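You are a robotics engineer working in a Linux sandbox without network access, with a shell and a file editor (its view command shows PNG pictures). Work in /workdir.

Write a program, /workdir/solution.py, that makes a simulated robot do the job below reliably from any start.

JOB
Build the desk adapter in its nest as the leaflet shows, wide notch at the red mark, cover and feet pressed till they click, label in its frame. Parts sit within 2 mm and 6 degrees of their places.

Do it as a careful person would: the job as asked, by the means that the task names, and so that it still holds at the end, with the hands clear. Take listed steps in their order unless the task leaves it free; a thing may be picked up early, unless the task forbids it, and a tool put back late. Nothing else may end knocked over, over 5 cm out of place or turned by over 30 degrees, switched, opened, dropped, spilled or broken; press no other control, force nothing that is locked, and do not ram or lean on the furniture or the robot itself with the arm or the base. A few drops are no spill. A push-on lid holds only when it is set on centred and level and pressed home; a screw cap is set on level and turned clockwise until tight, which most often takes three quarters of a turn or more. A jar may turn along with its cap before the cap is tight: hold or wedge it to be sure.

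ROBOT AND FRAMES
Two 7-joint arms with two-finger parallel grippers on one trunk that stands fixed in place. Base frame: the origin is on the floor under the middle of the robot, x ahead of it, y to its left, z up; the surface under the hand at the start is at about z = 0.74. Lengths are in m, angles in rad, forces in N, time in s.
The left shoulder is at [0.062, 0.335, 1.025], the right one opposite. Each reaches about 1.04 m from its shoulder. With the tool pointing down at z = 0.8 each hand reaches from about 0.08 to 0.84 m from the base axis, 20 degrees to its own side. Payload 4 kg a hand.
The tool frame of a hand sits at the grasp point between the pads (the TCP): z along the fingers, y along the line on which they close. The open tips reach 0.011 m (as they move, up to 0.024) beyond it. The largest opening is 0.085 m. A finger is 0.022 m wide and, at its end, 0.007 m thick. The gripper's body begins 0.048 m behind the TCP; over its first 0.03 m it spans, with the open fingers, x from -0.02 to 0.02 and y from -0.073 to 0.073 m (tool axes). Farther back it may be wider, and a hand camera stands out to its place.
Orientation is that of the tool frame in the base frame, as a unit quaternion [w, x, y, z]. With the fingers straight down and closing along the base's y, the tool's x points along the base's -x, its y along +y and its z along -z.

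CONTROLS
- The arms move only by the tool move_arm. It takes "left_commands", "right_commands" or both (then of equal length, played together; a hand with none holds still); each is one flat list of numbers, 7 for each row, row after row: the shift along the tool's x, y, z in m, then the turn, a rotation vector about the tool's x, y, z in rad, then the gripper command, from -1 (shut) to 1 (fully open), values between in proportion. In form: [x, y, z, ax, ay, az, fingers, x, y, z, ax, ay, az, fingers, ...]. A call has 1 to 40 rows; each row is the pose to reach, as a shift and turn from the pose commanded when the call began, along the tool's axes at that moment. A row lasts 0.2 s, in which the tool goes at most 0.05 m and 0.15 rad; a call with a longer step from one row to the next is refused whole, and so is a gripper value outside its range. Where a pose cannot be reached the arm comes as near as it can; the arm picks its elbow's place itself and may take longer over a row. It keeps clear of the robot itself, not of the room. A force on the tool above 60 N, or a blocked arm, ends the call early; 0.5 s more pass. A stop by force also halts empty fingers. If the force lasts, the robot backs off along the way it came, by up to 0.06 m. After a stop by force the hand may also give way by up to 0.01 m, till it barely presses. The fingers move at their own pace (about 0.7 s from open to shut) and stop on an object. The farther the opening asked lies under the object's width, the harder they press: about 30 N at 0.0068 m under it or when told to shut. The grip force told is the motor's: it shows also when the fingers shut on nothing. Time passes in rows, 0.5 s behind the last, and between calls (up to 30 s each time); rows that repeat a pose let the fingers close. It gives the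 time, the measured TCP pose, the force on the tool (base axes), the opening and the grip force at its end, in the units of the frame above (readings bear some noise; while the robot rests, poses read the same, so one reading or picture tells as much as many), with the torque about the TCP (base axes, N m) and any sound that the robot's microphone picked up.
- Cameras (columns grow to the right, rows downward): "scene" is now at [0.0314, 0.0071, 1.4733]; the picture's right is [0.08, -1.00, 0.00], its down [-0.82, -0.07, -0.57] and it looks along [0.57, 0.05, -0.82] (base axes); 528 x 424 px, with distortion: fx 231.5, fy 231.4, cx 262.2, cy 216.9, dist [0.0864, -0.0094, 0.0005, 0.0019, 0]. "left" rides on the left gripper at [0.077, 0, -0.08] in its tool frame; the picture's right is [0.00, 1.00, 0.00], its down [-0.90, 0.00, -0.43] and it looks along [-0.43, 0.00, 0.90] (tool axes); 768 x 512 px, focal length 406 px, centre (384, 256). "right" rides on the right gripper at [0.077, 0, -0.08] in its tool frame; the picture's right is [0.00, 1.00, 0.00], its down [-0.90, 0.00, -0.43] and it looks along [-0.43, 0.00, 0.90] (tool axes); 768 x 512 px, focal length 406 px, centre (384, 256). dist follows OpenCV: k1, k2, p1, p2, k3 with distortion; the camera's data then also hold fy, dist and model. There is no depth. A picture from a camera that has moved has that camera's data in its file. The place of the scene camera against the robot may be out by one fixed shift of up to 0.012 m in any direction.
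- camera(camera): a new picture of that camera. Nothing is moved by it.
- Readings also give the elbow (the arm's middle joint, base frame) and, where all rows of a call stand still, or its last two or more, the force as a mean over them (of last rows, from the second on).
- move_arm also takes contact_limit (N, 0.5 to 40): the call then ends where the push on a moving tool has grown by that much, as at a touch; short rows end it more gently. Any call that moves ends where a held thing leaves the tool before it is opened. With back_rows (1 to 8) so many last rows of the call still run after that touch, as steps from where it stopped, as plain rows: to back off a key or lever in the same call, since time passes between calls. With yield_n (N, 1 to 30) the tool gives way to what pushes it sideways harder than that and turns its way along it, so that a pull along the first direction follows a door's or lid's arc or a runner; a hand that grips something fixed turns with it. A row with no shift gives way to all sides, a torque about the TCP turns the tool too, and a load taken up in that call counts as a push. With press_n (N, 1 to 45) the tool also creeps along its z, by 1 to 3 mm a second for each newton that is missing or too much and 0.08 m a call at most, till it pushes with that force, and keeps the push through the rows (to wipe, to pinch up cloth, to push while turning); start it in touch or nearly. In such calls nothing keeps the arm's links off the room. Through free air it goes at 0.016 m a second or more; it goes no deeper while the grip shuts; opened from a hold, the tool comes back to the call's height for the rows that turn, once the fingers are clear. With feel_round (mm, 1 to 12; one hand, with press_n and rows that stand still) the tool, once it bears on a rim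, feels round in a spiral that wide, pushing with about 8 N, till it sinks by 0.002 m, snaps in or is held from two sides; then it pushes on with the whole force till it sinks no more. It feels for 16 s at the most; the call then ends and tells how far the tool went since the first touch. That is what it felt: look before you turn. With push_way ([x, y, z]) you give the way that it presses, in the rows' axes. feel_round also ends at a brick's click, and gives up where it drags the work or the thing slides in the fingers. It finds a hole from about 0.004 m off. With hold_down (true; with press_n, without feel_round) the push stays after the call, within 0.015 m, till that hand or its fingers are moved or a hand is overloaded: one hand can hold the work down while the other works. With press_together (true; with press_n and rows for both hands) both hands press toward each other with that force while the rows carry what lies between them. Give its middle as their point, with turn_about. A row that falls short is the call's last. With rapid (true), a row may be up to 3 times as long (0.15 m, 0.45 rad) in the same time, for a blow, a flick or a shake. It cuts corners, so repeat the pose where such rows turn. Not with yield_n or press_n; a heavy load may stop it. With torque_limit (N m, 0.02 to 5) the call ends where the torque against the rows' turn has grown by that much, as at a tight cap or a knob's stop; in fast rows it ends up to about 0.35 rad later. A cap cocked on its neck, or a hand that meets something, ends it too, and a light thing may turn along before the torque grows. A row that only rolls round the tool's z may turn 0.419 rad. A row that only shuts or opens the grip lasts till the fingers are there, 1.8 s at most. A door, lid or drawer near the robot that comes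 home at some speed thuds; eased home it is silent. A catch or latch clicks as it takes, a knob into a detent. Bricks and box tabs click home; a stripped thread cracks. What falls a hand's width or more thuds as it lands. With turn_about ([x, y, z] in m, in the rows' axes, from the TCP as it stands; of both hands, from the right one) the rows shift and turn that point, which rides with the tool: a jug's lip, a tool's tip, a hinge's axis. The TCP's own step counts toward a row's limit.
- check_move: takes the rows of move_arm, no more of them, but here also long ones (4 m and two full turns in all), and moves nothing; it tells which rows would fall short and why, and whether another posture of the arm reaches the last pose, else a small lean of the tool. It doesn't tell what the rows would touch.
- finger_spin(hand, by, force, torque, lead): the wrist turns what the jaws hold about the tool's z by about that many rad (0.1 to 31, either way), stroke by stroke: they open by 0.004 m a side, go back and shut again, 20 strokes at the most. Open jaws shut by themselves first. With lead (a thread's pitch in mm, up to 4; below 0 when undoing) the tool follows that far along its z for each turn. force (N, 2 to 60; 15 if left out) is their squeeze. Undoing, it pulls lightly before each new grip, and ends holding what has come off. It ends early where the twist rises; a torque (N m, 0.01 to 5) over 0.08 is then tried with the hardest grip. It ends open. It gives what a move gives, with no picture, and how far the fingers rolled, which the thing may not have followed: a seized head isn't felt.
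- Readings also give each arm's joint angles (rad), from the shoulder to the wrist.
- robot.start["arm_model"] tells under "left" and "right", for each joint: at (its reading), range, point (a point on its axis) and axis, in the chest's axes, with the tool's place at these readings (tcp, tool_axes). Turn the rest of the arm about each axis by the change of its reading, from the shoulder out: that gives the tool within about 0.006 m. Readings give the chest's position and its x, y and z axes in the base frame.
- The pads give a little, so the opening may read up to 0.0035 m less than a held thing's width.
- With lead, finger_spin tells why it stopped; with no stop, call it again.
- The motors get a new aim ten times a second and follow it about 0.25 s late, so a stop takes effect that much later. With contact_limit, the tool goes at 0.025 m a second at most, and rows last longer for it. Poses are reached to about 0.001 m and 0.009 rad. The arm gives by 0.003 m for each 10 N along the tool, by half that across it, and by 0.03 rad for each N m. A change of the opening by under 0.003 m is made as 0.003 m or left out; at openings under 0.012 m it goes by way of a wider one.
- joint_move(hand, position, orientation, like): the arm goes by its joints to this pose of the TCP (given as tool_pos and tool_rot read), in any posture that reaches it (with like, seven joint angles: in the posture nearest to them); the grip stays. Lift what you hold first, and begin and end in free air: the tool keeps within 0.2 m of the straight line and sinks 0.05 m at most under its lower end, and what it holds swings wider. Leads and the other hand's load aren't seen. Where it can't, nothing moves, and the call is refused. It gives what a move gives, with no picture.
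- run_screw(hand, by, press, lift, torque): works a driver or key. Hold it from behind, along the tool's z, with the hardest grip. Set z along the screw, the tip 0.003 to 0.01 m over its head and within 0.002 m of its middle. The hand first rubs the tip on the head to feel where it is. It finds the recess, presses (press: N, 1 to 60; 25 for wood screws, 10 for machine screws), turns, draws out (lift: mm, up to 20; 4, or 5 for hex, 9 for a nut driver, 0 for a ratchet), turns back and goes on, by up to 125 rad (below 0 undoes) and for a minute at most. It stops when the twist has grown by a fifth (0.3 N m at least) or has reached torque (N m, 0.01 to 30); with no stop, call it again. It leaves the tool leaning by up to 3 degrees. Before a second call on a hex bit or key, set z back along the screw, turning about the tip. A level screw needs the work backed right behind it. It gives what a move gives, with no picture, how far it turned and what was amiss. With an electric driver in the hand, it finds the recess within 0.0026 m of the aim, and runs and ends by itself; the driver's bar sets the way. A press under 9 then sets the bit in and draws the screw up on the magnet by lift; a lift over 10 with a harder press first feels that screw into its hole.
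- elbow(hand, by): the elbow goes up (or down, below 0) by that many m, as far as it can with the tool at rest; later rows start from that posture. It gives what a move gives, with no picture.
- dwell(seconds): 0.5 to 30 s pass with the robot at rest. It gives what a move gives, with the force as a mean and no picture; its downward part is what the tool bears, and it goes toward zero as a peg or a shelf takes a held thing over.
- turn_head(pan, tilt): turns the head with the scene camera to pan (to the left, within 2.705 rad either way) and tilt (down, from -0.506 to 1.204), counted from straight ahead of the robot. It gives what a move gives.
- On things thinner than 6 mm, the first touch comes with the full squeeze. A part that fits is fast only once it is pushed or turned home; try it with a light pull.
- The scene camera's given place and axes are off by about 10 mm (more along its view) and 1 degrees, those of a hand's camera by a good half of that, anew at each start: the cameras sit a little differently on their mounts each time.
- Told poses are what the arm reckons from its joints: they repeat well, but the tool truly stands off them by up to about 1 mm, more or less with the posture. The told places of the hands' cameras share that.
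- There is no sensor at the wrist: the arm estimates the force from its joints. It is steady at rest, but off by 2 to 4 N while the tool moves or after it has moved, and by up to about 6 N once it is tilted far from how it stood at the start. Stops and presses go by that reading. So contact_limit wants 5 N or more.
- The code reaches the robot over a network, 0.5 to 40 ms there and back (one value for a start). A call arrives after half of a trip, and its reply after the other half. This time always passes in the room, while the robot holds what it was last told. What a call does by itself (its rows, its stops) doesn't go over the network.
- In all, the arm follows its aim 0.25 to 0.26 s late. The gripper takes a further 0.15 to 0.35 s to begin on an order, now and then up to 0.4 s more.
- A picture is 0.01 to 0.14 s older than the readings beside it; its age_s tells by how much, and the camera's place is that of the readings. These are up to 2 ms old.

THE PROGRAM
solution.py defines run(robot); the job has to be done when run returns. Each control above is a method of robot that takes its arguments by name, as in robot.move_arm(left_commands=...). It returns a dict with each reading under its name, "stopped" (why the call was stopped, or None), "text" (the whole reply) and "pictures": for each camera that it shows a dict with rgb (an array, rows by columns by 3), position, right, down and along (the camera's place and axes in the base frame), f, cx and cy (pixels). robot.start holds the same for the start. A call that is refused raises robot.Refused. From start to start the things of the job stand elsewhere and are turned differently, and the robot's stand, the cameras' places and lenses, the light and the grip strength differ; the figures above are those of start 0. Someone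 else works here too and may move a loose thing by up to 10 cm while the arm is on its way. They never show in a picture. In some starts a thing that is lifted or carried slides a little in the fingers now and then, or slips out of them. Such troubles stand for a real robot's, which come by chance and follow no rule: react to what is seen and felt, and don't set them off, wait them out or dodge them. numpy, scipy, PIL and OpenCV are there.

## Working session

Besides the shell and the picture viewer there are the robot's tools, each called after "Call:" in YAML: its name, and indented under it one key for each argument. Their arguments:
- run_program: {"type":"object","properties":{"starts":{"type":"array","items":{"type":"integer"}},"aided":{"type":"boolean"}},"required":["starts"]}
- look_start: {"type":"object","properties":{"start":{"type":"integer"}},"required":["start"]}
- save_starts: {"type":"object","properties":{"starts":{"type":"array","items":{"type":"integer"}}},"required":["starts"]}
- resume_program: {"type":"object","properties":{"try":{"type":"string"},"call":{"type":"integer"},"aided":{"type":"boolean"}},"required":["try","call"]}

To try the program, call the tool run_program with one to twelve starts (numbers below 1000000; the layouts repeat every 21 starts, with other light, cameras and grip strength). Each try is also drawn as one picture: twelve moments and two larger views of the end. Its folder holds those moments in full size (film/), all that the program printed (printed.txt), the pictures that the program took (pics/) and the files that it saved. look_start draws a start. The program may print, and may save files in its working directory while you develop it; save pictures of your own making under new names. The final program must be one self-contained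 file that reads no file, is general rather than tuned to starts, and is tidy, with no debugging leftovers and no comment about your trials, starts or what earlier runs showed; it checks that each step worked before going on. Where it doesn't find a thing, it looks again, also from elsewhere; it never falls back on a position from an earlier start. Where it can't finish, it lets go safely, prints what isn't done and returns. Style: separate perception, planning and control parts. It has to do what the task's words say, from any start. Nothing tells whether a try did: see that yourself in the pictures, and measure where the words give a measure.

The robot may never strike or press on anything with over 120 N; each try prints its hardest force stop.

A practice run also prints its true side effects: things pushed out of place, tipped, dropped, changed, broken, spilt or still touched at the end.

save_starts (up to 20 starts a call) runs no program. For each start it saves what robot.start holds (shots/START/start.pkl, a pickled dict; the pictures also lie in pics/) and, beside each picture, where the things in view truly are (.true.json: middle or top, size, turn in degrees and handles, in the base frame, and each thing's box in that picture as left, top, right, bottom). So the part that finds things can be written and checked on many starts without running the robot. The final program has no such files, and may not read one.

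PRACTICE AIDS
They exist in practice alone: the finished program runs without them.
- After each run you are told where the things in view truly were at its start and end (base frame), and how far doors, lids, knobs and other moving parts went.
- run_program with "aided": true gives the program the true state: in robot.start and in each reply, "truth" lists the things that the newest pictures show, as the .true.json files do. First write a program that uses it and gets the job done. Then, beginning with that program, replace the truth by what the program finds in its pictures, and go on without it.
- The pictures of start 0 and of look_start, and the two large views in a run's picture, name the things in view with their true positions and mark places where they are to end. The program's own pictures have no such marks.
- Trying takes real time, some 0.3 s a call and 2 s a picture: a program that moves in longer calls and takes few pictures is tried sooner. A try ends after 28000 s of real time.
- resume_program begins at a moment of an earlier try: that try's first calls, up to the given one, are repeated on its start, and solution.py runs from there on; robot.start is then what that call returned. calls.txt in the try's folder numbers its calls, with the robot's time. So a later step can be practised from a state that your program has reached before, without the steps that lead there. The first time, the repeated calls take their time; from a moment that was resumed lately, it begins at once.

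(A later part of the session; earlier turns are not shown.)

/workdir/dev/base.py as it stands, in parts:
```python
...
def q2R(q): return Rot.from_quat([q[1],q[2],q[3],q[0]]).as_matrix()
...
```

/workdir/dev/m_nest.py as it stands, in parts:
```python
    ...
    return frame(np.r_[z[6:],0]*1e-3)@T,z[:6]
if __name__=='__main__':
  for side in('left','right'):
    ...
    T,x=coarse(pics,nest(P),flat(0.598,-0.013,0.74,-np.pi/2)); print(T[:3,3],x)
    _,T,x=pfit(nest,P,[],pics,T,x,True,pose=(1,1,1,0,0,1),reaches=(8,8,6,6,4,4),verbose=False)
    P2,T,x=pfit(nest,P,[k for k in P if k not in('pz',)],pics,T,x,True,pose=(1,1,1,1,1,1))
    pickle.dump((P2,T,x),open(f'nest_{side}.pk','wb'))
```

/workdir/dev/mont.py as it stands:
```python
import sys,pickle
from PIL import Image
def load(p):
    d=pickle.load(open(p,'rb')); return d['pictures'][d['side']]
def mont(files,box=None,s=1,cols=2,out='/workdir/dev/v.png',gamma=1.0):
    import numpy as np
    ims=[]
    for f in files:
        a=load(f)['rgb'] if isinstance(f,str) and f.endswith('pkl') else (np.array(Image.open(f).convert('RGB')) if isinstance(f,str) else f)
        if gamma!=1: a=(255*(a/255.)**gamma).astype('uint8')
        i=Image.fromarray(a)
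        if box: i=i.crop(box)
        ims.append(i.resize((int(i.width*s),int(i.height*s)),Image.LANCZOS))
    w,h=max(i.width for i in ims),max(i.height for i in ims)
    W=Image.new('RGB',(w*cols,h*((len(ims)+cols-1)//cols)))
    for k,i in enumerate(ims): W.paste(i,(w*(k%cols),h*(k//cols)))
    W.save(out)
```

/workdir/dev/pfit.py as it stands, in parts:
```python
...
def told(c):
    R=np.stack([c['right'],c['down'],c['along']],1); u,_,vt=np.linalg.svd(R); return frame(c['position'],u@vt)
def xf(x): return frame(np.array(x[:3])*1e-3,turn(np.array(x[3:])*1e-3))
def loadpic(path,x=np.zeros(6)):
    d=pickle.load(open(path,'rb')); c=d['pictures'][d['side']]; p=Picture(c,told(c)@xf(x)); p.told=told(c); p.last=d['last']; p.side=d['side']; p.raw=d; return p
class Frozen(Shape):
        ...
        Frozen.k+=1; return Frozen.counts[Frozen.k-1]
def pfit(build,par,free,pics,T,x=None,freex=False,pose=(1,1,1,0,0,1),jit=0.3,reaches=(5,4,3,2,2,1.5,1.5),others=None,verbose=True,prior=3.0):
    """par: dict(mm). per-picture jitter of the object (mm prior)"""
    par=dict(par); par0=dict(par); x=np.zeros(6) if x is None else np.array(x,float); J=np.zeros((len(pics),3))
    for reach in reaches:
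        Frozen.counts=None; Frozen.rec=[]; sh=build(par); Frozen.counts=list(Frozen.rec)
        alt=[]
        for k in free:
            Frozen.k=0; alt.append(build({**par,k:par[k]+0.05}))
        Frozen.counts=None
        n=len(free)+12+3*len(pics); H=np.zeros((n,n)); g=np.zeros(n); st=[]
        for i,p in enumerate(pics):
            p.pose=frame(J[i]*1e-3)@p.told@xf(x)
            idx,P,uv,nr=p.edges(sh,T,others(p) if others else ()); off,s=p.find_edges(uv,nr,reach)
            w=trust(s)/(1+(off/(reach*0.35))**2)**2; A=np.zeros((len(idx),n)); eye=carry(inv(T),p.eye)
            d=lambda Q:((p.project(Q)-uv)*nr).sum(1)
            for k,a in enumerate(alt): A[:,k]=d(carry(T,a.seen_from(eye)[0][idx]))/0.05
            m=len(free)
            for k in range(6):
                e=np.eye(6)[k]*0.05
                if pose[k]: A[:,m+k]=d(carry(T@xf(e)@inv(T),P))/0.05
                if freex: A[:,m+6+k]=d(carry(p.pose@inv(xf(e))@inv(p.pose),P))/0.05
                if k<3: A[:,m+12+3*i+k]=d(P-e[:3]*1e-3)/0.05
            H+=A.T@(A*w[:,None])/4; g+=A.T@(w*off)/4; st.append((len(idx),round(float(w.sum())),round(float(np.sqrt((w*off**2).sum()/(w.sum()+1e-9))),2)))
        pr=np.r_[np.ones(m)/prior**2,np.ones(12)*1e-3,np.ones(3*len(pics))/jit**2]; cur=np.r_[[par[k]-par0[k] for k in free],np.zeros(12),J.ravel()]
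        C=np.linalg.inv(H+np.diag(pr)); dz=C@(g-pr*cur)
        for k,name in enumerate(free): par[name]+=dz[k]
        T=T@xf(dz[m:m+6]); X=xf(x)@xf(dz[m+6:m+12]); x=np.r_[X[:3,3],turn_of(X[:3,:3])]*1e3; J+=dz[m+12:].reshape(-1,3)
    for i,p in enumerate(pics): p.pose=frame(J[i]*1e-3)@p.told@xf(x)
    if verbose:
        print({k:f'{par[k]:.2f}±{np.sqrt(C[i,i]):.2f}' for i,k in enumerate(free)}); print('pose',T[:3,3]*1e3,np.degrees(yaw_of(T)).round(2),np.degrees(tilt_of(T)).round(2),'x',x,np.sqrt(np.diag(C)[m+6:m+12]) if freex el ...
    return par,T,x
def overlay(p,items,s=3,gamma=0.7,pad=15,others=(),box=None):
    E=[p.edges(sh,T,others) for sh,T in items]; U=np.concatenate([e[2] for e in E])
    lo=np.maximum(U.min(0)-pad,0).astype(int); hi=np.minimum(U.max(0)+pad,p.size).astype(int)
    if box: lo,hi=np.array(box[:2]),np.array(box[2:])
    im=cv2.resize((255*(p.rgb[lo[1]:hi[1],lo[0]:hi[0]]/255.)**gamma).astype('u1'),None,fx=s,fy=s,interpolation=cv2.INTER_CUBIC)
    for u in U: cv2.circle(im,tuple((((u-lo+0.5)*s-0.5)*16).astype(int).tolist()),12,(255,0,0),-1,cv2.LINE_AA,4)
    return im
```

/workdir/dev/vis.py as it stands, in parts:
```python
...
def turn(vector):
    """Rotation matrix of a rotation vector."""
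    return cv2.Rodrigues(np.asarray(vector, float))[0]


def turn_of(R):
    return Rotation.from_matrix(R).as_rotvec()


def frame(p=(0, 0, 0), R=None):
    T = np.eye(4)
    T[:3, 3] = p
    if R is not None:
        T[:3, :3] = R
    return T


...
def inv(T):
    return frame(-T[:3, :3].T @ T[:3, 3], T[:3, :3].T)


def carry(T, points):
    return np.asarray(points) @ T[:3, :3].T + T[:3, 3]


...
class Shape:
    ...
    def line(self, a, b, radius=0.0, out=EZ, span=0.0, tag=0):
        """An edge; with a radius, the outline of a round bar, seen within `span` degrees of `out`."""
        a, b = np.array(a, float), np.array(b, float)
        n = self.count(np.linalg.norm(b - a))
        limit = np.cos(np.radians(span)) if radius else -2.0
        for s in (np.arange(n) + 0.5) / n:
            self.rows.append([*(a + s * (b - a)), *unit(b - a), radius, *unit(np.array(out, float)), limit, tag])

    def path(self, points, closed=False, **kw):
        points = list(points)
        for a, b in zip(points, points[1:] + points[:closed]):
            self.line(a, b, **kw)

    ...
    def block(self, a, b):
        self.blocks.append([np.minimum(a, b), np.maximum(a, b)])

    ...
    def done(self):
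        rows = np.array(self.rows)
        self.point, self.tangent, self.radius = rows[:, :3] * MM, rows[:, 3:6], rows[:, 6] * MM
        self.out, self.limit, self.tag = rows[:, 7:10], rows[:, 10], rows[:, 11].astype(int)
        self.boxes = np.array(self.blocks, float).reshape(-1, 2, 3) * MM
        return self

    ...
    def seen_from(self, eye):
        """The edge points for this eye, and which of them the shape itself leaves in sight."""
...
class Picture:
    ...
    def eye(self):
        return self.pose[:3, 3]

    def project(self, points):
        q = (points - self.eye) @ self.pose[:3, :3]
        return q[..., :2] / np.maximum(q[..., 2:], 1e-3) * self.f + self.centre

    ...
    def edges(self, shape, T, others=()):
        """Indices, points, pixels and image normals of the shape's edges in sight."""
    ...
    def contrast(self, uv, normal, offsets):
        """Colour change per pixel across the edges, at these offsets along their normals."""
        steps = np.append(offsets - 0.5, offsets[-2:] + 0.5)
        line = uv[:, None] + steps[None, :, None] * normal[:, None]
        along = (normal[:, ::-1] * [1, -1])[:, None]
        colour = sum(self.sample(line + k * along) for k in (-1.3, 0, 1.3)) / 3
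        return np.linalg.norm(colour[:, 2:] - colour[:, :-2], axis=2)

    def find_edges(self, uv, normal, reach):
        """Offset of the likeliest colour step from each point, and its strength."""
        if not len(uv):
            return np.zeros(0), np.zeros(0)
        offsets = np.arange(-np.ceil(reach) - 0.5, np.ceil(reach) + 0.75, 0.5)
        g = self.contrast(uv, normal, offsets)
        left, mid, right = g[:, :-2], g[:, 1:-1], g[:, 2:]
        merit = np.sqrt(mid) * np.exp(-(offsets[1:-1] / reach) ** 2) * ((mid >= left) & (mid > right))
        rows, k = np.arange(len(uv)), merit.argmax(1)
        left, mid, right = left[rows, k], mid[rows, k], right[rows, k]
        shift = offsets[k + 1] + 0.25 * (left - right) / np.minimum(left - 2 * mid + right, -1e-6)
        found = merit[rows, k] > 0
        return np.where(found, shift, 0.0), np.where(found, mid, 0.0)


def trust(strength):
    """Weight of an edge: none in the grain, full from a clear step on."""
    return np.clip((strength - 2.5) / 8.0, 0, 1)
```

View /workdir/dev/v.png

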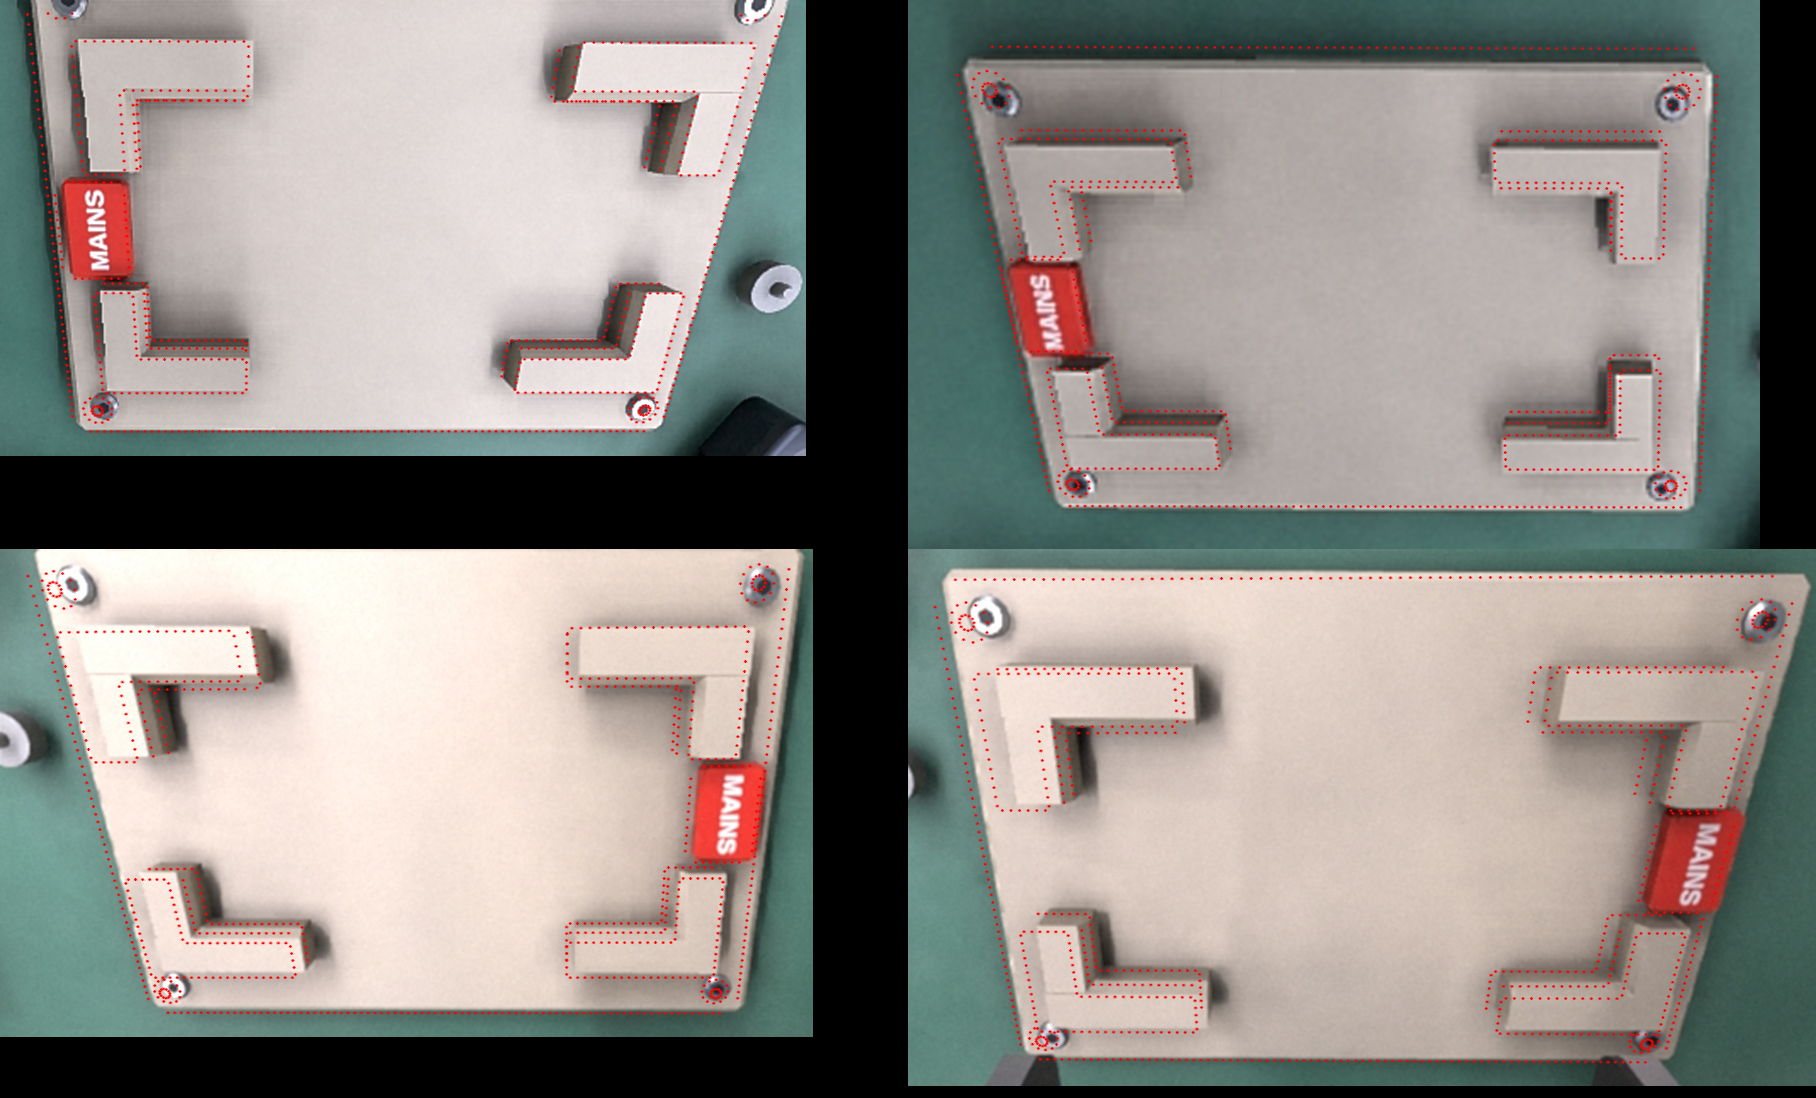

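```bash
cd /workdir/dev; python3 - <<'E'
s=open('vis.py').read()
a=s.index("    def find_edges")
s=s[:a]+'''    def find_edges(self, uv, normal, reach):
        """The four clearest colour steps across each edge point: their offsets and strengths."""
        if not len(uv):
            return np.zeros((0, 4)), np.zeros((0, 4))
        offsets = np.arange(-np.ceil(reach) - 0.5, np.ceil(reach) + 0.75, 0.5)
        g = self.contrast(uv, normal, offsets)
        left, mid, right = g[:, :-2], g[:, 1:-1], g[:, 2:]
        shift = offsets[1:-1] + 0.25 * (left - right) / np.minimum(left - 2 * mid + right, -1e-6)
        peaks = mid * ((mid >= left) & (mid > right))
        best = np.argsort(-peaks, axis=1)[:, :4]
        strength = np.take_along_axis(peaks, best, 1)
        return np.take_along_axis(shift, best, 1) * (strength > 0), strength


def trust(strength):
    """Weight of an edge: none in the grain, full from a clear step on."""
    return np.clip((strength - 2.0) / 14.0, 0, 1)


def settle(A, offsets, strength, reach, stiffness, pull, finest=0.8):
    """The linear step that lays the edge points on colour steps, drawing the net ever tighter."""
    step, merit = np.zeros(A.shape[1]), trust(strength)
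    for width in np.geomspace(max(reach * 0.7, finest), max(reach * 0.2, finest), 10):
        share = merit * np.exp(-0.5 * ((offsets - (A @ step)[:, None]) / width) ** 2)
        total = share.sum(1)
        aim = (share * offsets).sum(1) / (total + 1e-9)
        weight = np.minimum(total, 1) / (4 * width ** 2 / finest ** 2)
        H = A.T @ (A * weight[:, None]) + stiffness
        step = np.linalg.solve(H, A.T @ (weight * aim) + pull)
    return step, H, share.max(1), aim - A @ step
'''
open('vis.py','w').write(s)
s=open('pfit.py').read()
s=s.replace("H=np.zeros((n,n)); g=np.zeros(n); st=[]","AA=[];OO=[];SS=[]")
s=s.replace("w=trust(s)/(1+(off/(reach*0.35))**2)**2; ","")
a=s.index("            H+=A.T"); b=s.index("        pr=np.r_")
s=s[:a]+"            AA.append(A);OO.append(off);SS.append(s)\n"+s[b:]
s=s.replace("C=np.linalg.inv(H+np.diag(pr)); dz=C@(g-pr*cur)","""dz,H,w,e=settle(np.concatenate(AA),np.concatenate(OO),np.concatenate(SS),reach,np.diag(pr),-pr*cur); C=np.linalg.inv(H)
        cut=np.cumsum([len(a) for a in AA])[:-1]; st=[(len(a),round(float(a.sum())),round(float(np.sqrt((a*b*b).sum()/(a.sum()+1e-9))),2)) for a,b in zip(np.split(w,cut),np.split(e,cut))]""")
s=s.replace("reaches=(5,4,3,2,2,1.5,1.5)","reaches=(5,3,2,2)")
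open('pfit.py','w').write(s)
E
sed -i 's/reaches=(8,8,6,6,4,4)/reaches=(20,12,8,6,4)/' m_nest.py; time python3 m_nest.py
```

```text
[ 0.609 -0.016  0.74 ] [  0.847   2.875  -0.824 -14.9    -3.431  16.366]
{'px': '57.95±0.11', 'py': '85.87±0.16', 'r': '2.38±0.20', 'ix': '31.47±0.07', 'ox': '40.97±0.08', 'iy': '64.28±0.13', 'oy': '73.58±0.14', 'ex': '13.90±0.06', 'ey': '35.85±0.08', 'gz': '20.92±0.11', 'bx': '29.47±0.06', 'by': '62.35±0.12', 'cz': '17.96±0.12', 'sx': '49.73±0.10', 'sy': '77.17±0.15', 'sz': '11.07±0.18', 'sr': '3.95±0.05', 'hz': '14.10±0.18', 'hr': '2.36±0.05', 'mx': '11.20±0.10', 'ml': '8.04±0.08', 'my': '73.27±0.18', 'mz': '16.86±0.25'}
pose [609.969 -14.907 741.498] -90.24 0.21 x [-1.301  5.49  -0.421 -6.262  1.307 -0.088] [0.19  0.27  0.454 0.792 0.891 1.609]
[(874, 469, 0.47), (834, 705, 0.27), (732, 633, 0.31), (865, 652, 0.35), (808, 594, 0.41), (641, 558, 0.25), (570, 480, 0.26), (878, 730, 0.28), (870, 739, 0.31), (454, 391, 0.3), (815, 673, 0.27), (872, 737, 0.27), (859, 736, 0.3), (825, 689, 0.27)]
jit [[-0.17, -0.04, 0.18], [0.24, 0.45, 0.35], [-0.58, 0.71, -0.32], [-0.06, -0.82, 0.41], [-0.39, 0.59, -0.8], [0.22, 0.06, 0.31], [0.93, -0.48, 0.06], [0.47, 0.18, -0.06], [0.4, -0.41, 0.01], [-0.36, 0.28, 0.04], [-0.26, 0.24, -0.15], [-0.03, 0.29, -0.33], [-0.68, -1.42, 0.44], [0.25, 0.38, -0.13]]
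[ 0.608 -0.015  0.74 ] [ -3.192   0.169   3.169   0.09  -10.267   9.813]
{'px': '57.94±0.11', 'py': '85.85±0.16', 'r': '2.43±0.19', 'ix': '31.43±0.07', 'ox': '40.96±0.08', 'iy': '64.17±0.12', 'oy': '73.56±0.13', 'ex': '13.83±0.06', 'ey': '35.81±0.08', 'gz': '20.82±0.11', 'bx': '29.43±0.06', 'by': '62.30±0.12', 'cz': '17.81±0.12', 'sx': '49.35±0.10', 'sy': '76.73±0.15', 'sz': '11.60±0.17', 'sr': '4.07±0.05', 'hz': '13.15±0.16', 'hr': '1.35±0.04', 'mx': '11.54±0.12', 'ml': '8.07±0.07', 'my': '73.40±0.17', 'mz': '16.42±0.24'}
pose [610.374 -13.502 741.313] -89.72 0.11 x [-8.51   2.551  3.786 12.855  6.765 -3.968] [0.186 0.257 0.45  0.745 0.859 1.606]
[(863, 712, 0.27), (801, 639, 0.32), (766, 649, 0.29), (882, 680, 0.36), (831, 672, 0.31), (686, 534, 0.37), (587, 495, 0.28), (882, 671, 0.31), (884, 752, 0.31), (466, 403, 0.33), (818, 712, 0.29), (878, 701, 0.32), (884, 738, 0.33), (837, 658, 0.28)]
jit [[0.59, -0.97, -0.97], [0.24, 0.5, 1.12], [-0.45, 0.01, -0.07], [-0.78, 0.4, 0.16], [-0.13, 0.38, -0.01], [-0.08, -0.32, -0.46], [0.48, 0.09, -0.26], [0.33, -1.07, 0.04], [0.01, 0.24, 0.2], [0.05, -0.06, -0.21], [-0.87, 0.53, -0.43], [0.25, -0.15, 0.33], [0.09, 0.48, 0.64], [0.26, -0.07, -0.1]]
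real	0m18.348s
user	0m20.518s
sys	0m0.265s
```

```bash
cd /workdir/dev; python3 - <<'E'
from m_nest import *
r='/workdir/runs/008_start10/'
a=np.median([loadpic(r+f'left{k}.pkl').rgb for k in range(14)],0).astype('u1')
ims=[a[290:]]+[loadpic(r+f'left_g{g}.pkl').rgb[290:] for g in(0,-0.8,-1)]
mont(ims,s=1.6,cols=1,gamma=0.6)
E
```

```text
(no output)
```

View /workdir/dev/v.png

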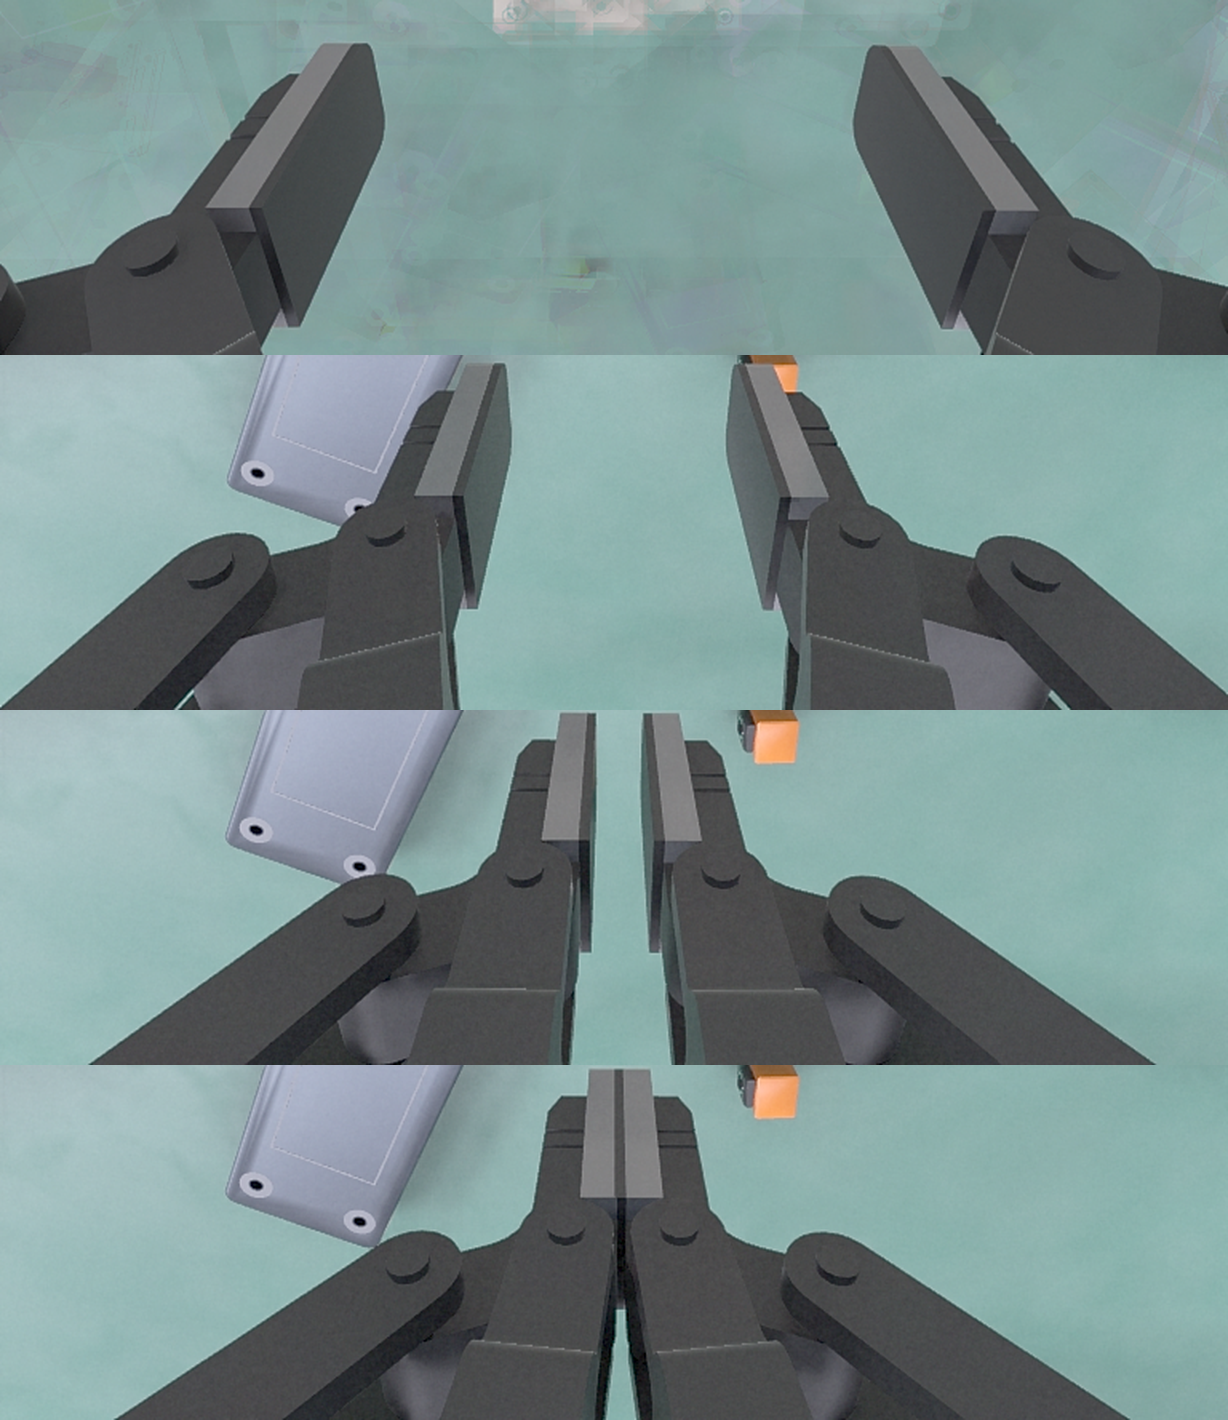

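```bash
cd /workdir/dev; python3 - <<'E'
from pfit import *
import os
from base import q2R
M=[]
for s in sorted(os.listdir('../shots')):
    d=pickle.load(open(f'../shots/{s}/start.pkl','rb'))
    for side in('left','right'):
        m=inv(frame(d[side+'_tool_pos'],q2R(d[side+'_tool_rot'])))@told(d['pictures'][side]); M.append(np.r_[m[:3,3]*1e3,m[:3,:3].T.ravel(),d['pictures'][side]['f'],d[side+'_width']*1e3])
M=np.array(M); np.set_printoptions(precision=5); print(M.mean(0)); print(M.std(0))
E
cat > m_fing.py <<'E'
from pfit import *
import os
A0=np.radians(25.6)
MOUNT=frame((0.0772,0,-0.0797),np.array([[0,1,0],[-np.cos(A0),0,-np.sin(A0)],[-np.sin(A0),0,np.cos(A0)]]).T)
def tip(w): return 24.1-55*(1-np.sqrt(1-((w/2-6.2)/55)**2))
def fingers(p,w):
    g=type('o',(),p); s=Frozen(0.8); z1=tip(w)+g.dz; z0=z1-g.L
    for k in(-1,1):
        m=np.array([1,k,1]); y0=w/2+g.d0; y1=y0+g.t; ys=y0+g.s
        P=lambda x,y,z:m*(x,y+g.tl*(z1-z)/37.5,z)
        s.block(P(-g.hx,y0,z0)+m*[0,0.2,0],P(g.hx,y1,z1-g.rc)-m*[0,0.2,0]); s.block(P(g.rc-g.hx,y0+.2,z0),P(g.hx-g.rc,y1-.2,z1))
        s.line(P(g.hx,y1,z0+1),P(g.hx,y1,z1-g.rc)); s.line(P(g.hx,ys,z0+1),P(g.hx,ys,z1-g.rc))
        s.line(P(-g.hx,y0,z0+1),P(-g.hx,y0,z1-g.rc)); s.line(P(g.rc-g.hx,y0,z1),P(g.hx-g.rc,y0,z1))
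        s.line(P(g.hx,ys+.5,z0),P(g.hx,y1-.5,z0))
        s.line(P(g.hx-g.rc,y0+1,z1-g.rc),P(g.hx-g.rc,y1-1,z1-g.rc),radius=g.rc,out=(1,0,1),span=45)
        s.line(P(g.hx-1,y0,z0),P(1-g.hx,y0,z0),tag=1)
        a=np.radians([0,22,45,67,90]); s.path([P(g.rc-g.hx-g.rc*np.cos(b),y0,z1-g.rc+g.rc*np.sin(b)) for b in a])
    return s.done()
P=dict(dz=0,L=37.5,d0=0,t=7.2,s=1.3,hx=11,rc=3,tl=0)
def getX(p,sh,x=np.zeros(6),reaches=(24,12,6,3,2)):
    for reach in reaches:
        p.pose=MOUNT@xf(x); idx,Pw,uv,nr=p.edges(sh,np.eye(4)); off,s=p.find_edges(uv,nr,reach)
        A=np.stack([((p.project(carry(p.pose@inv(xf(e))@inv(p.pose),Pw))-uv)*nr).sum(1)/0.05 for e in np.eye(6)*0.05],1)
        pr=1/np.array([5,5,5,10,10,10])**2
        dz,H,w,e=settle(A,off,s,reach,np.diag(pr),-pr*x); X=xf(x)@xf(dz); x=np.r_[X[:3,3],turn_of(X[:3,:3])]*1e3
    p.pose=MOUNT@xf(x)
    return x,np.sqrt(np.diag(np.linalg.inv(H))),w.mean(),np.sqrt((w*e*e).sum()/w.sum())
if __name__=='__main__':
    r='/workdir/runs/008_start10/'; ims=[]
    for side in('left','right'):
        x=pickle.load(open(f'nest_{side}.pk','rb'))[2]; print(x)
        for n,w in((f'{side}3',85.1),(f'{side}_g0',42.2)):
            p=loadpic(r+n+'.pkl'); p.pose=MOUNT@xf(x); sh=fingers(P,w)
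            ims.append(overlay(p,[(sh,np.eye(4))],s=1.6,gamma=0.6,box=(80,280,700,512)))
            print(getX(p,sh,x,(6,3,2)))
    mont(ims)
E
python3 m_fing.py
```

```text
[ 76.98928  -0.03095 -79.67098   0.00014   1.       -0.00012  -0.90266   0.00008  -0.43036  -0.43036   0.00017   0.90266 406.4      85.1641 ]
[0.46456 0.46401 0.35847 0.0012  0.      0.00098 0.00046 0.00119 0.00097 0.00097 0.00099 0.00046 0.      0.08912]
[-1.301  5.49  -0.421 -6.262  1.307 -0.088]
(array([-1.129,  5.468, -0.113, -7.865,  0.589, -3.492]), array([0.473, 0.394, 0.148, 4.299, 3.536, 2.128]), np.float64(0.648607406299657), np.float64(0.2814186769540654))
(array([ -1.315,   5.163,   0.582, -10.329,   2.174,  -3.949]), array([0.338, 0.597, 0.2  , 6.115, 2.729, 2.914]), np.float64(0.7112812681921153), np.float64(0.3202391064240758))
[-8.51   2.551  3.786 12.855  6.765 -3.968]
(array([-6.516,  0.689,  3.955, -5.146, -3.911,  8.61 ]), array([0.556, 0.516, 0.244, 5.547, 4.232, 2.69 ]), np.float64(0.4811707036581055), np.float64(0.5274380530426237))
(array([-8.23 ,  2.273,  3.33 ,  4.52 ,  4.825, -2.363]), array([0.326, 0.576, 0.215, 6.167, 2.688, 2.817]), np.float64(0.6832904752850102), np.float64(0.24561893455939707))
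```

View /workdir/dev/v.png

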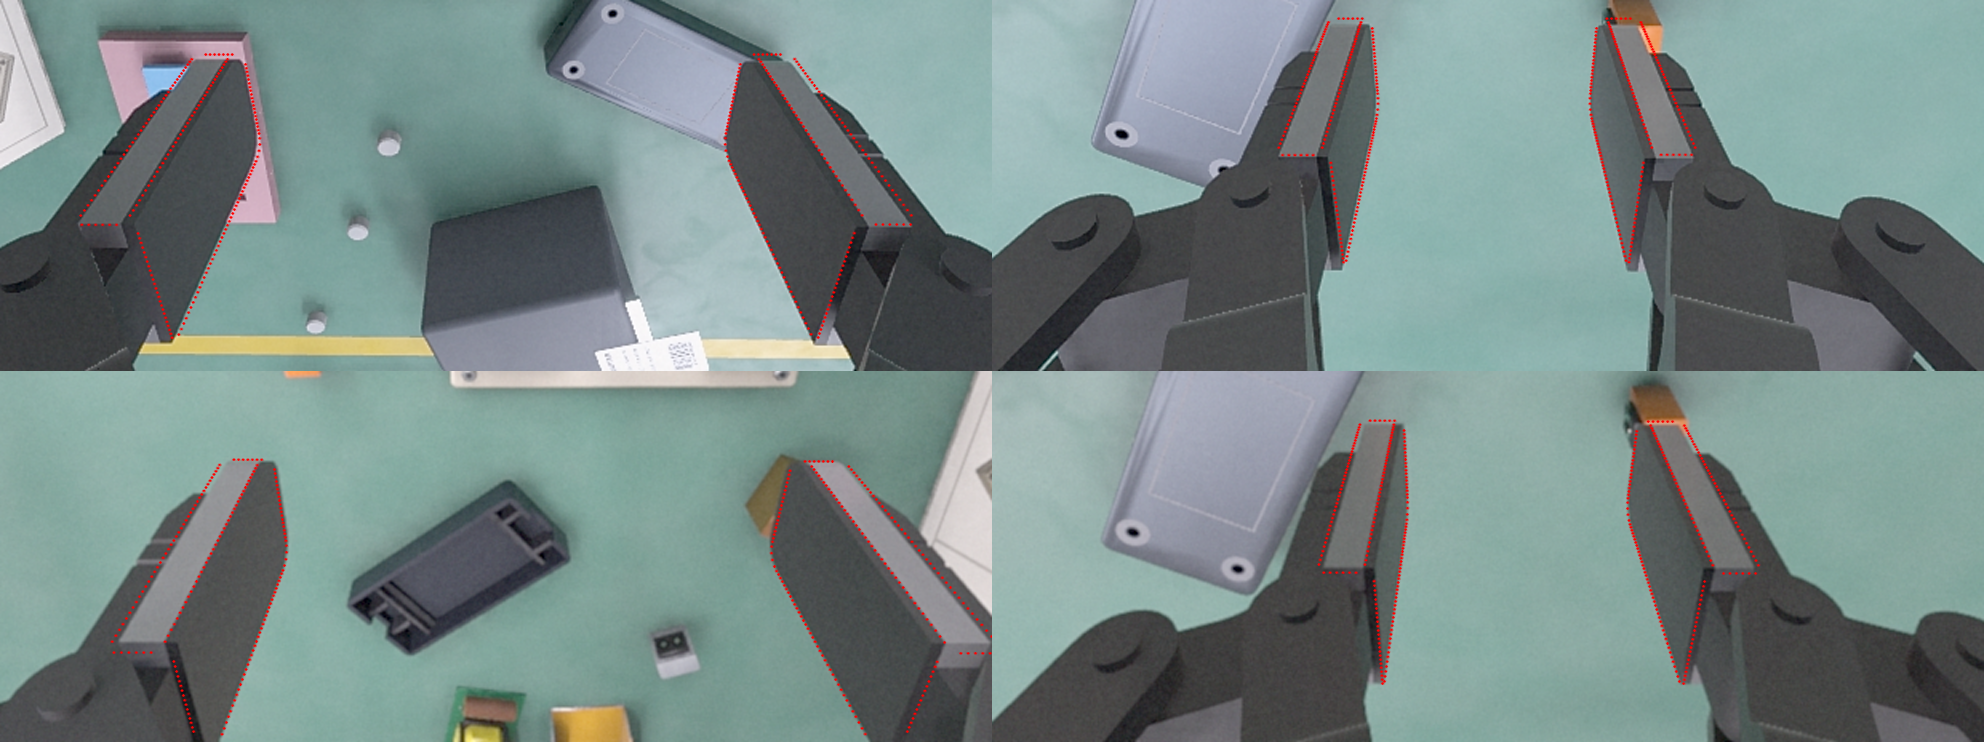

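```bash
cd /workdir/dev; python3 - <<'E'
from pfit import *
from base import q2R
r='/workdir/runs/008_start10/'
d0=pickle.load(open('../shots/10/start.pkl','rb'))
def fk(m,q):
    T=frame(m['tcp'],np.array(m['tool_axes']).T)
    for j in range(6,-1,-1):
        R=turn(np.array(m['axis'][j])*(q[j]-m['at'][j])); p=np.array(m['point'][j]); T=frame(p-R@p,R)@T
    return T
for side in('left','right'):
  for n in [str(k) for k in range(0,14,2)]+['_g0.5','_g0','_g-0.5']:
    p=loadpic(r+f'{side}{n}.pkl'); d=p.last; Tt=frame(d[side+'_tool_pos'],q2R(d[side+'_tool_rot']))
    m=inv(Tt)@p.told; F=frame(d['chest position'])@fk(d0['arm_model'][side],d[side+'_joint angles']); m2=inv(F)@p.told
    print(side,n,m[:3,3]*1e3,'base',Tt[:3,:3]@(m[:3,3]*1e3-[77,0,-79.7]),' fk',m2[:3,3]*1e3,p.raw['pictures'][side]['age_s'],[k for k in p.raw if k not in('last','side','pictures')] if n=='0' else '')
E
```

```text
left 0 [ 77.6639  -0.1743 -79.3312] base [ 0.1718 -0.6626 -0.3723]  fk [ 77.9357   0.2452 -79.6847] 0.136 ['stopped', 'text', 'taken']
left 2 [ 77.6     -0.2502 -79.5027] base [ 0.2491 -0.6    -0.1987]  fk [ 77.8827   0.1444 -79.4274] 0.117 
left 4 [ 77.766    0.5252 -79.4833] base [ 0.1709 -0.913  -0.2162]  fk [ 77.4847   0.9807 -78.7384] 0.115 
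left 6 [ 77.2606   0.4684 -79.4433] base [ 0.2592 -0.471  -0.2533]  fk [ 76.6634   0.749  -79.233 ] 0.12 
left 8 [ 76.4684   0.4967 -79.455 ] base [-0.3793 -0.4951 -0.4476]  fk [ 76.1799   1.0287 -79.0121] 0.12 
left 10 [ 76.5027   0.6842 -79.2419] base [ 0.1333 -0.8355 -0.4577]  fk [ 76.9081   0.3188 -79.0669] 0.134 
left 12 [ 76.3102   0.1408 -79.682 ] base [ 0.1391 -0.6625 -0.1943]  fk [ 76.3204   0.4383 -79.9247] 0.117 
left _g0.5 [ 76.8034   0.6928 -79.    ] base [-0.1994 -0.692  -0.7   ]  fk [ 77.0285   1.143  -79.749 ] 0.121 
left _g0 [ 76.8034   0.6928 -79.2   ] base [-0.1994 -0.692  -0.5   ]  fk [ 76.5958   0.8901 -79.1855] 0.126 
left _g-0.5 [ 77.2026   0.4912 -79.5   ] base [ 0.2006 -0.492  -0.2   ]  fk [ 77.2277   1.0424 -80.1492] 0.108 
right 0 [ 77.3375   0.2057 -79.4728] base [ 0.2044  0.339  -0.2261]  fk [ 77.012    0.4873 -79.2532] 0.132 ['stopped', 'text', 'taken']
right 2 [ 77.3129   0.6612 -79.7943] base [0.6616 0.3128 0.0919]  fk [ 77.7205   0.2557 -80.0973] 0.105 
right 4 [ 77.4384  -0.0192 -79.4592] base [ 0.2979  0.3219 -0.2412]  fk [ 77.1358   1.2179 -79.4519] 0.104 
right 6 [ 77.7822  -0.3055 -80.0341] base [0.7796 0.3063 0.3394]  fk [ 78.138    0.0831 -80.3509] 0.112 
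right 8 [ 77.5839  -0.406  -79.485 ] base [0.6207 0.4049 0.0524]  fk [ 77.0156  -0.5731 -79.125 ] 0.11 
right 10 [ 77.4964  -1.1712 -79.8   ] base [1.1803 0.4744 0.1   ]  fk [ 77.4341  -0.9796 -80.8878] 0.13 
right 12 [ 76.1358  -0.7807 -80.0201] base [0.7833 0.9146 0.0938]  fk [ 76.2797  -0.7548 -80.1373] 0.105 
right _g0.5 [ 77.6982  -0.6108 -80.1   ] base [0.7006 0.608  0.4   ]  fk [ 78.0408  -0.0188 -79.8938] 0.122 
right _g0 [ 77.6982  -0.6108 -80.1   ] base [0.7006 0.608  0.4   ]  fk [ 78.0408  -0.0188 -79.8938] 0.114 
right _g-0.5 [ 77.6982  -0.6108 -80.1   ] base [0.7006 0.608  0.4   ]  fk [ 78.0408  -0.0188 -79.8938] 0.129 
```

```bash
cd /workdir
cd dev; sed -i 's|weight = np.minimum(total, 1) / (4 \* width \*\* 2 / finest \*\* 2)|weight = np.minimum(total, 1) / (0.8 * width) ** 2|' vis.py
python3 - <<'E'
s=open('m_fing.py').read()
s=s.replace("A0=np.radians(25.6)","A0=np.arcsin(0.43036)").replace("(0.0772,0,-0.0797)","(0.077,0,-0.0797)")
s=s[:s.index("if __name__")]+'''
def joint(P,free,groups,reaches=(3,2,2)):
    P=dict(P); P0=dict(P)
    for reach in reaches:
        AA=[];OO=[];SS=[]; m=len(free); n=m+6*len(groups); cache={}
        for gi,G in enumerate(groups):
            for p,w in G['pics']:
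                if w not in cache:
                    Frozen.counts=None; Frozen.rec=[]; sh=fingers(P,w); Frozen.counts=list(Frozen.rec); alt=[]
                    for k in free: Frozen.k=0; alt.append(fingers({**P,k:P[k]+0.05},w))
                    Frozen.counts=None; cache[w]=(sh,alt)
                sh,alt=cache[w]
                p.pose=MOUNT@xf(G['x']); idx,Pw,uv,nr=p.edges(sh,np.eye(4)); off,s=p.find_edges(uv,nr,reach); A=np.zeros((len(idx),n),'f4')
                d=lambda Q:((p.project(Q)-uv)*nr).sum(1)/0.05
                for k,a in enumerate(alt): A[:,k]=d(a.seen_from(p.eye)[0][idx])
                for k,e in enumerate(np.eye(6)*0.05): A[:,m+6*gi+k]=d(carry(p.pose@inv(xf(e))@inv(p.pose),Pw))
                AA.append(A);OO.append(off);SS.append(s)
        pr=np.r_[np.ones(m)/4,np.concatenate([1/np.array(G['sig'])**2 for G in groups])]
        cur=np.r_[[P[k]-P0[k] for k in free],np.concatenate([G['x']-G['x0'] for G in groups])]
        dz,H,w,e=settle(np.concatenate(AA),np.concatenate(OO),np.concatenate(SS),reach,np.diag(pr),-pr*cur)
        for i,k in enumerate(free): P[k]+=dz[i]
        for gi,G in enumerate(groups): G['x']=G['x']+dz[m+6*gi:m+6*gi+6]
        C=np.linalg.inv(H)
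        print({k:f'{P[k]:.2f}±{np.sqrt(C[i,i]):.2f}' for i,k in enumerate(free)},w.mean().round(2),np.sqrt((w*e*e).sum()/w.sum()).round(3))
    return P
if __name__=='__main__':
    r='/workdir/runs/008_start10/'; groups=[]
    for side in('left','right'):
        x=pickle.load(open(f'nest_{side}.pk','rb'))[2]
        pics=[(loadpic(r+f'{side}{k}.pkl'),85.1) for k in (0,3,5,8,11)]
        for g in(0.5,0,-0.5,-0.8):
            p=loadpic(r+f'{side}_g{g}.pkl'); pics.append((p,p.last[side+'_width']*1e3))
        groups.append(dict(pics=pics,x=x.copy(),x0=x,sig=[.3,.3,.5,1.2,1.2,2]))
    P=joint(P,list(P),groups,(5,4,3,2,2))
    for G in groups:
        print(G['x0'],G['x'])
        for p,w in G['pics']: print('  ',round(w,1),*getX(p,fingers(P,w),G['x'],(3,2)))
    print({k:round(float(v),2) for k,v in P.items()})
'''
open('m_fing.py','w').write(s)
E
python3 m_nest.py | grep -E "pose|px"; python3 m_fing.py
```

```text
{'px': '57.84±0.09', 'py': '85.77±0.13', 'r': '2.42±0.06', 'ix': '31.40±0.05', 'ox': '40.89±0.06', 'iy': '64.17±0.10', 'oy': '73.47±0.11', 'ex': '13.87±0.03', 'ey': '35.79±0.06', 'gz': '20.90±0.04', 'bx': '29.41±0.05', 'by': '62.26±0.09', 'cz': '17.94±0.04', 'sx': '49.28±0.08', 'sy': '76.68±0.12', 'sz': '11.77±0.05', 'sr': '4.05±0.02', 'hz': '13.22±0.05', 'hr': '1.47±0.02', 'mx': '11.13±0.03', 'ml': '8.01±0.03', 'my': '73.05±0.12', 'mz': '16.97±0.08'}
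pose [610.017 -14.812 741.25 ] -90.02 0.17 x [-1.617  5.267  0.14  -6.548  3.393 -3.608] [0.117 0.19  0.416 0.27  0.428 0.804]
{'px': '57.89±0.09', 'py': '85.78±0.13', 'r': '2.52±0.06', 'ix': '31.39±0.05', 'ox': '40.92±0.06', 'iy': '64.10±0.10', 'oy': '73.48±0.11', 'ex': '13.82±0.03', 'ey': '35.78±0.06', 'gz': '20.77±0.04', 'bx': '29.39±0.05', 'by': '62.23±0.10', 'cz': '17.80±0.04', 'sx': '49.31±0.08', 'sy': '76.66±0.12', 'sz': '11.55±0.05', 'sr': '4.07±0.02', 'hz': '13.09±0.05', 'hr': '1.35±0.01', 'mx': '11.21±0.04', 'ml': '8.03±0.03', 'my': '73.07±0.12', 'mz': '16.86±0.07'}
pose [610.39  -13.54  741.317] -89.77 0.11 x [-8.451  2.522  3.971 12.996  6.4   -3.158] [0.117 0.184 0.416 0.255 0.412 0.808]
{'dz': '1.27±0.31', 'L': '37.61±0.04', 'd0': '0.12±0.01', 't': '6.64±0.01', 's': '1.53±0.01', 'hx': '10.93±0.01', 'rc': '5.10±0.07', 'tl': '-0.04±0.01'} 0.88 0.312
{'dz': '1.31±0.31', 'L': '37.51±0.04', 'd0': '0.12±0.01', 't': '6.64±0.01', 's': '1.54±0.01', 'hx': '10.93±0.01', 'rc': '5.11±0.06', 'tl': '-0.02±0.01'} 0.88 0.295
{'dz': '1.32±0.31', 'L': '37.51±0.04', 'd0': '0.12±0.01', 't': '6.64±0.01', 's': '1.54±0.01', 'hx': '10.93±0.01', 'rc': '5.12±0.06', 'tl': '-0.02±0.01'} 0.88 0.295
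{'dz': '1.32±0.31', 'L': '37.51±0.04', 'd0': '0.12±0.01', 't': '6.64±0.01', 's': '1.54±0.01', 'hx': '10.93±0.01', 'rc': '5.12±0.06', 'tl': '-0.02±0.01'} 0.88 0.295
{'dz': '1.31±0.31', 'L': '37.51±0.04', 'd0': '0.12±0.01', 't': '6.64±0.01', 's': '1.54±0.01', 'hx': '10.93±0.01', 'rc': '5.12±0.06', 'tl': '-0.02±0.01'} 0.88 0.295
[-1.617  5.267  0.14  -6.548  3.393 -3.608] [-1.401  4.943  0.415 -4.651  2.575 -4.548]
   85.1 [-1.399  4.804  0.437 -6.545  2.455 -4.651] [0.14  0.121 0.046 1.308 1.063 0.591] 0.9162038513642927 0.11934810426381573
   85.1 [-1.407  4.798  0.499 -6.702  2.52  -4.484] [0.145 0.12  0.046 1.291 1.09  0.62 ] 0.9105611569979999 0.14973585228457378
   85.1 [-1.358  4.821  0.489 -6.424  2.194 -4.621] [0.134 0.118 0.045 1.267 1.04  0.549] 0.9541413787309564 0.12356454566060662
   85.1 [-1.413  4.91   0.426 -5.283  2.595 -4.729] [0.131 0.121 0.045 1.297 1.019 0.545] 0.9496940780361788 0.12223171943803424
   85.1 [-1.44   4.844  0.464 -6.077  2.867 -4.696] [0.141 0.122 0.047 1.309 1.072 0.603] 0.92084048919767 0.09599108696297412
   64.4 [-1.403  4.584  0.3   -6.901  2.57  -4.707] [0.115 0.152 0.051 1.53  0.921 0.696] 0.9681924708327795 0.14871128630866823
   42.2 [-1.383  4.642  0.687 -6.423  2.458 -4.511] [0.105 0.189 0.062 1.852 0.852 0.921] 0.9696322073144756 0.13632215467080736
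   21.1 [-1.419  5.104  0.895 -2.64   2.729 -4.892] [0.097 0.222 0.085 2.146 0.81  1.011] 0.9692172224308703 0.15802825026841683
   8.9 [ -1.559   2.711  -1.489 -20.573   3.748  -4.683] [0.101 0.272 0.138 2.49  0.837 1.053] 0.924471350420351 0.2616778743927704
[-8.451  2.522  3.971 12.996  6.4   -3.158] [-8.521  2.574  3.221 15.039  6.307 -4.01 ]
   85.1 [-8.576  2.505  3.216 13.972  6.607 -4.1  ] [0.137 0.12  0.054 1.348 1.037 0.632] 0.8963427233578264 0.16833069547580548
   85.1 [-8.475  2.492  3.238 13.785  6.108 -3.86 ] [0.136 0.118 0.053 1.325 1.032 0.622] 0.9258092617286555 0.1688523328708628
   85.1 [-8.386  2.513  3.199 14.068  5.136 -4.042] [0.137 0.115 0.051 1.282 1.045 0.613] 0.9323373924545 0.16936463615746172
   85.1 [-8.46   2.567  3.238 14.705  5.826 -4.034] [0.13  0.119 0.052 1.34  1.005 0.582] 0.9329346370543616 0.16795803449244204
   85.1 [-8.621  2.406  3.269 12.645  6.942 -4.067] [0.148 0.123 0.054 1.392 1.114 0.689] 0.8486007454168 0.21863242418121837
   64.4 [-8.547  2.217  3.073 13.267  6.24  -4.458] [0.113 0.145 0.058 1.518 0.899 0.707] 0.9370261049758345 0.16700535908179073
   41.9 [-8.4    2.794  3.935 17.789  5.776 -3.662] [0.1   0.174 0.065 1.772 0.831 0.894] 0.9307624945430618 0.20397406252987826
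   21.1 [-8.785  2.351  3.648 13.631  8.511 -5.862] [0.098 0.211 0.086 2.087 0.827 0.998] 0.8972215618066745 0.2721925433176738
   8.3 [-8.215  2.561  3.609 15.492  3.551 -3.726] [0.108 0.245 0.129 2.332 0.939 1.116] 0.9397389836382122 0.21794134012310415
{'dz': 1.31, 'L': 37.51, 'd0': 0.12, 't': 6.64, 's': 1.54, 'hx': 10.93, 'rc': 5.12, 'tl': -0.02}
```

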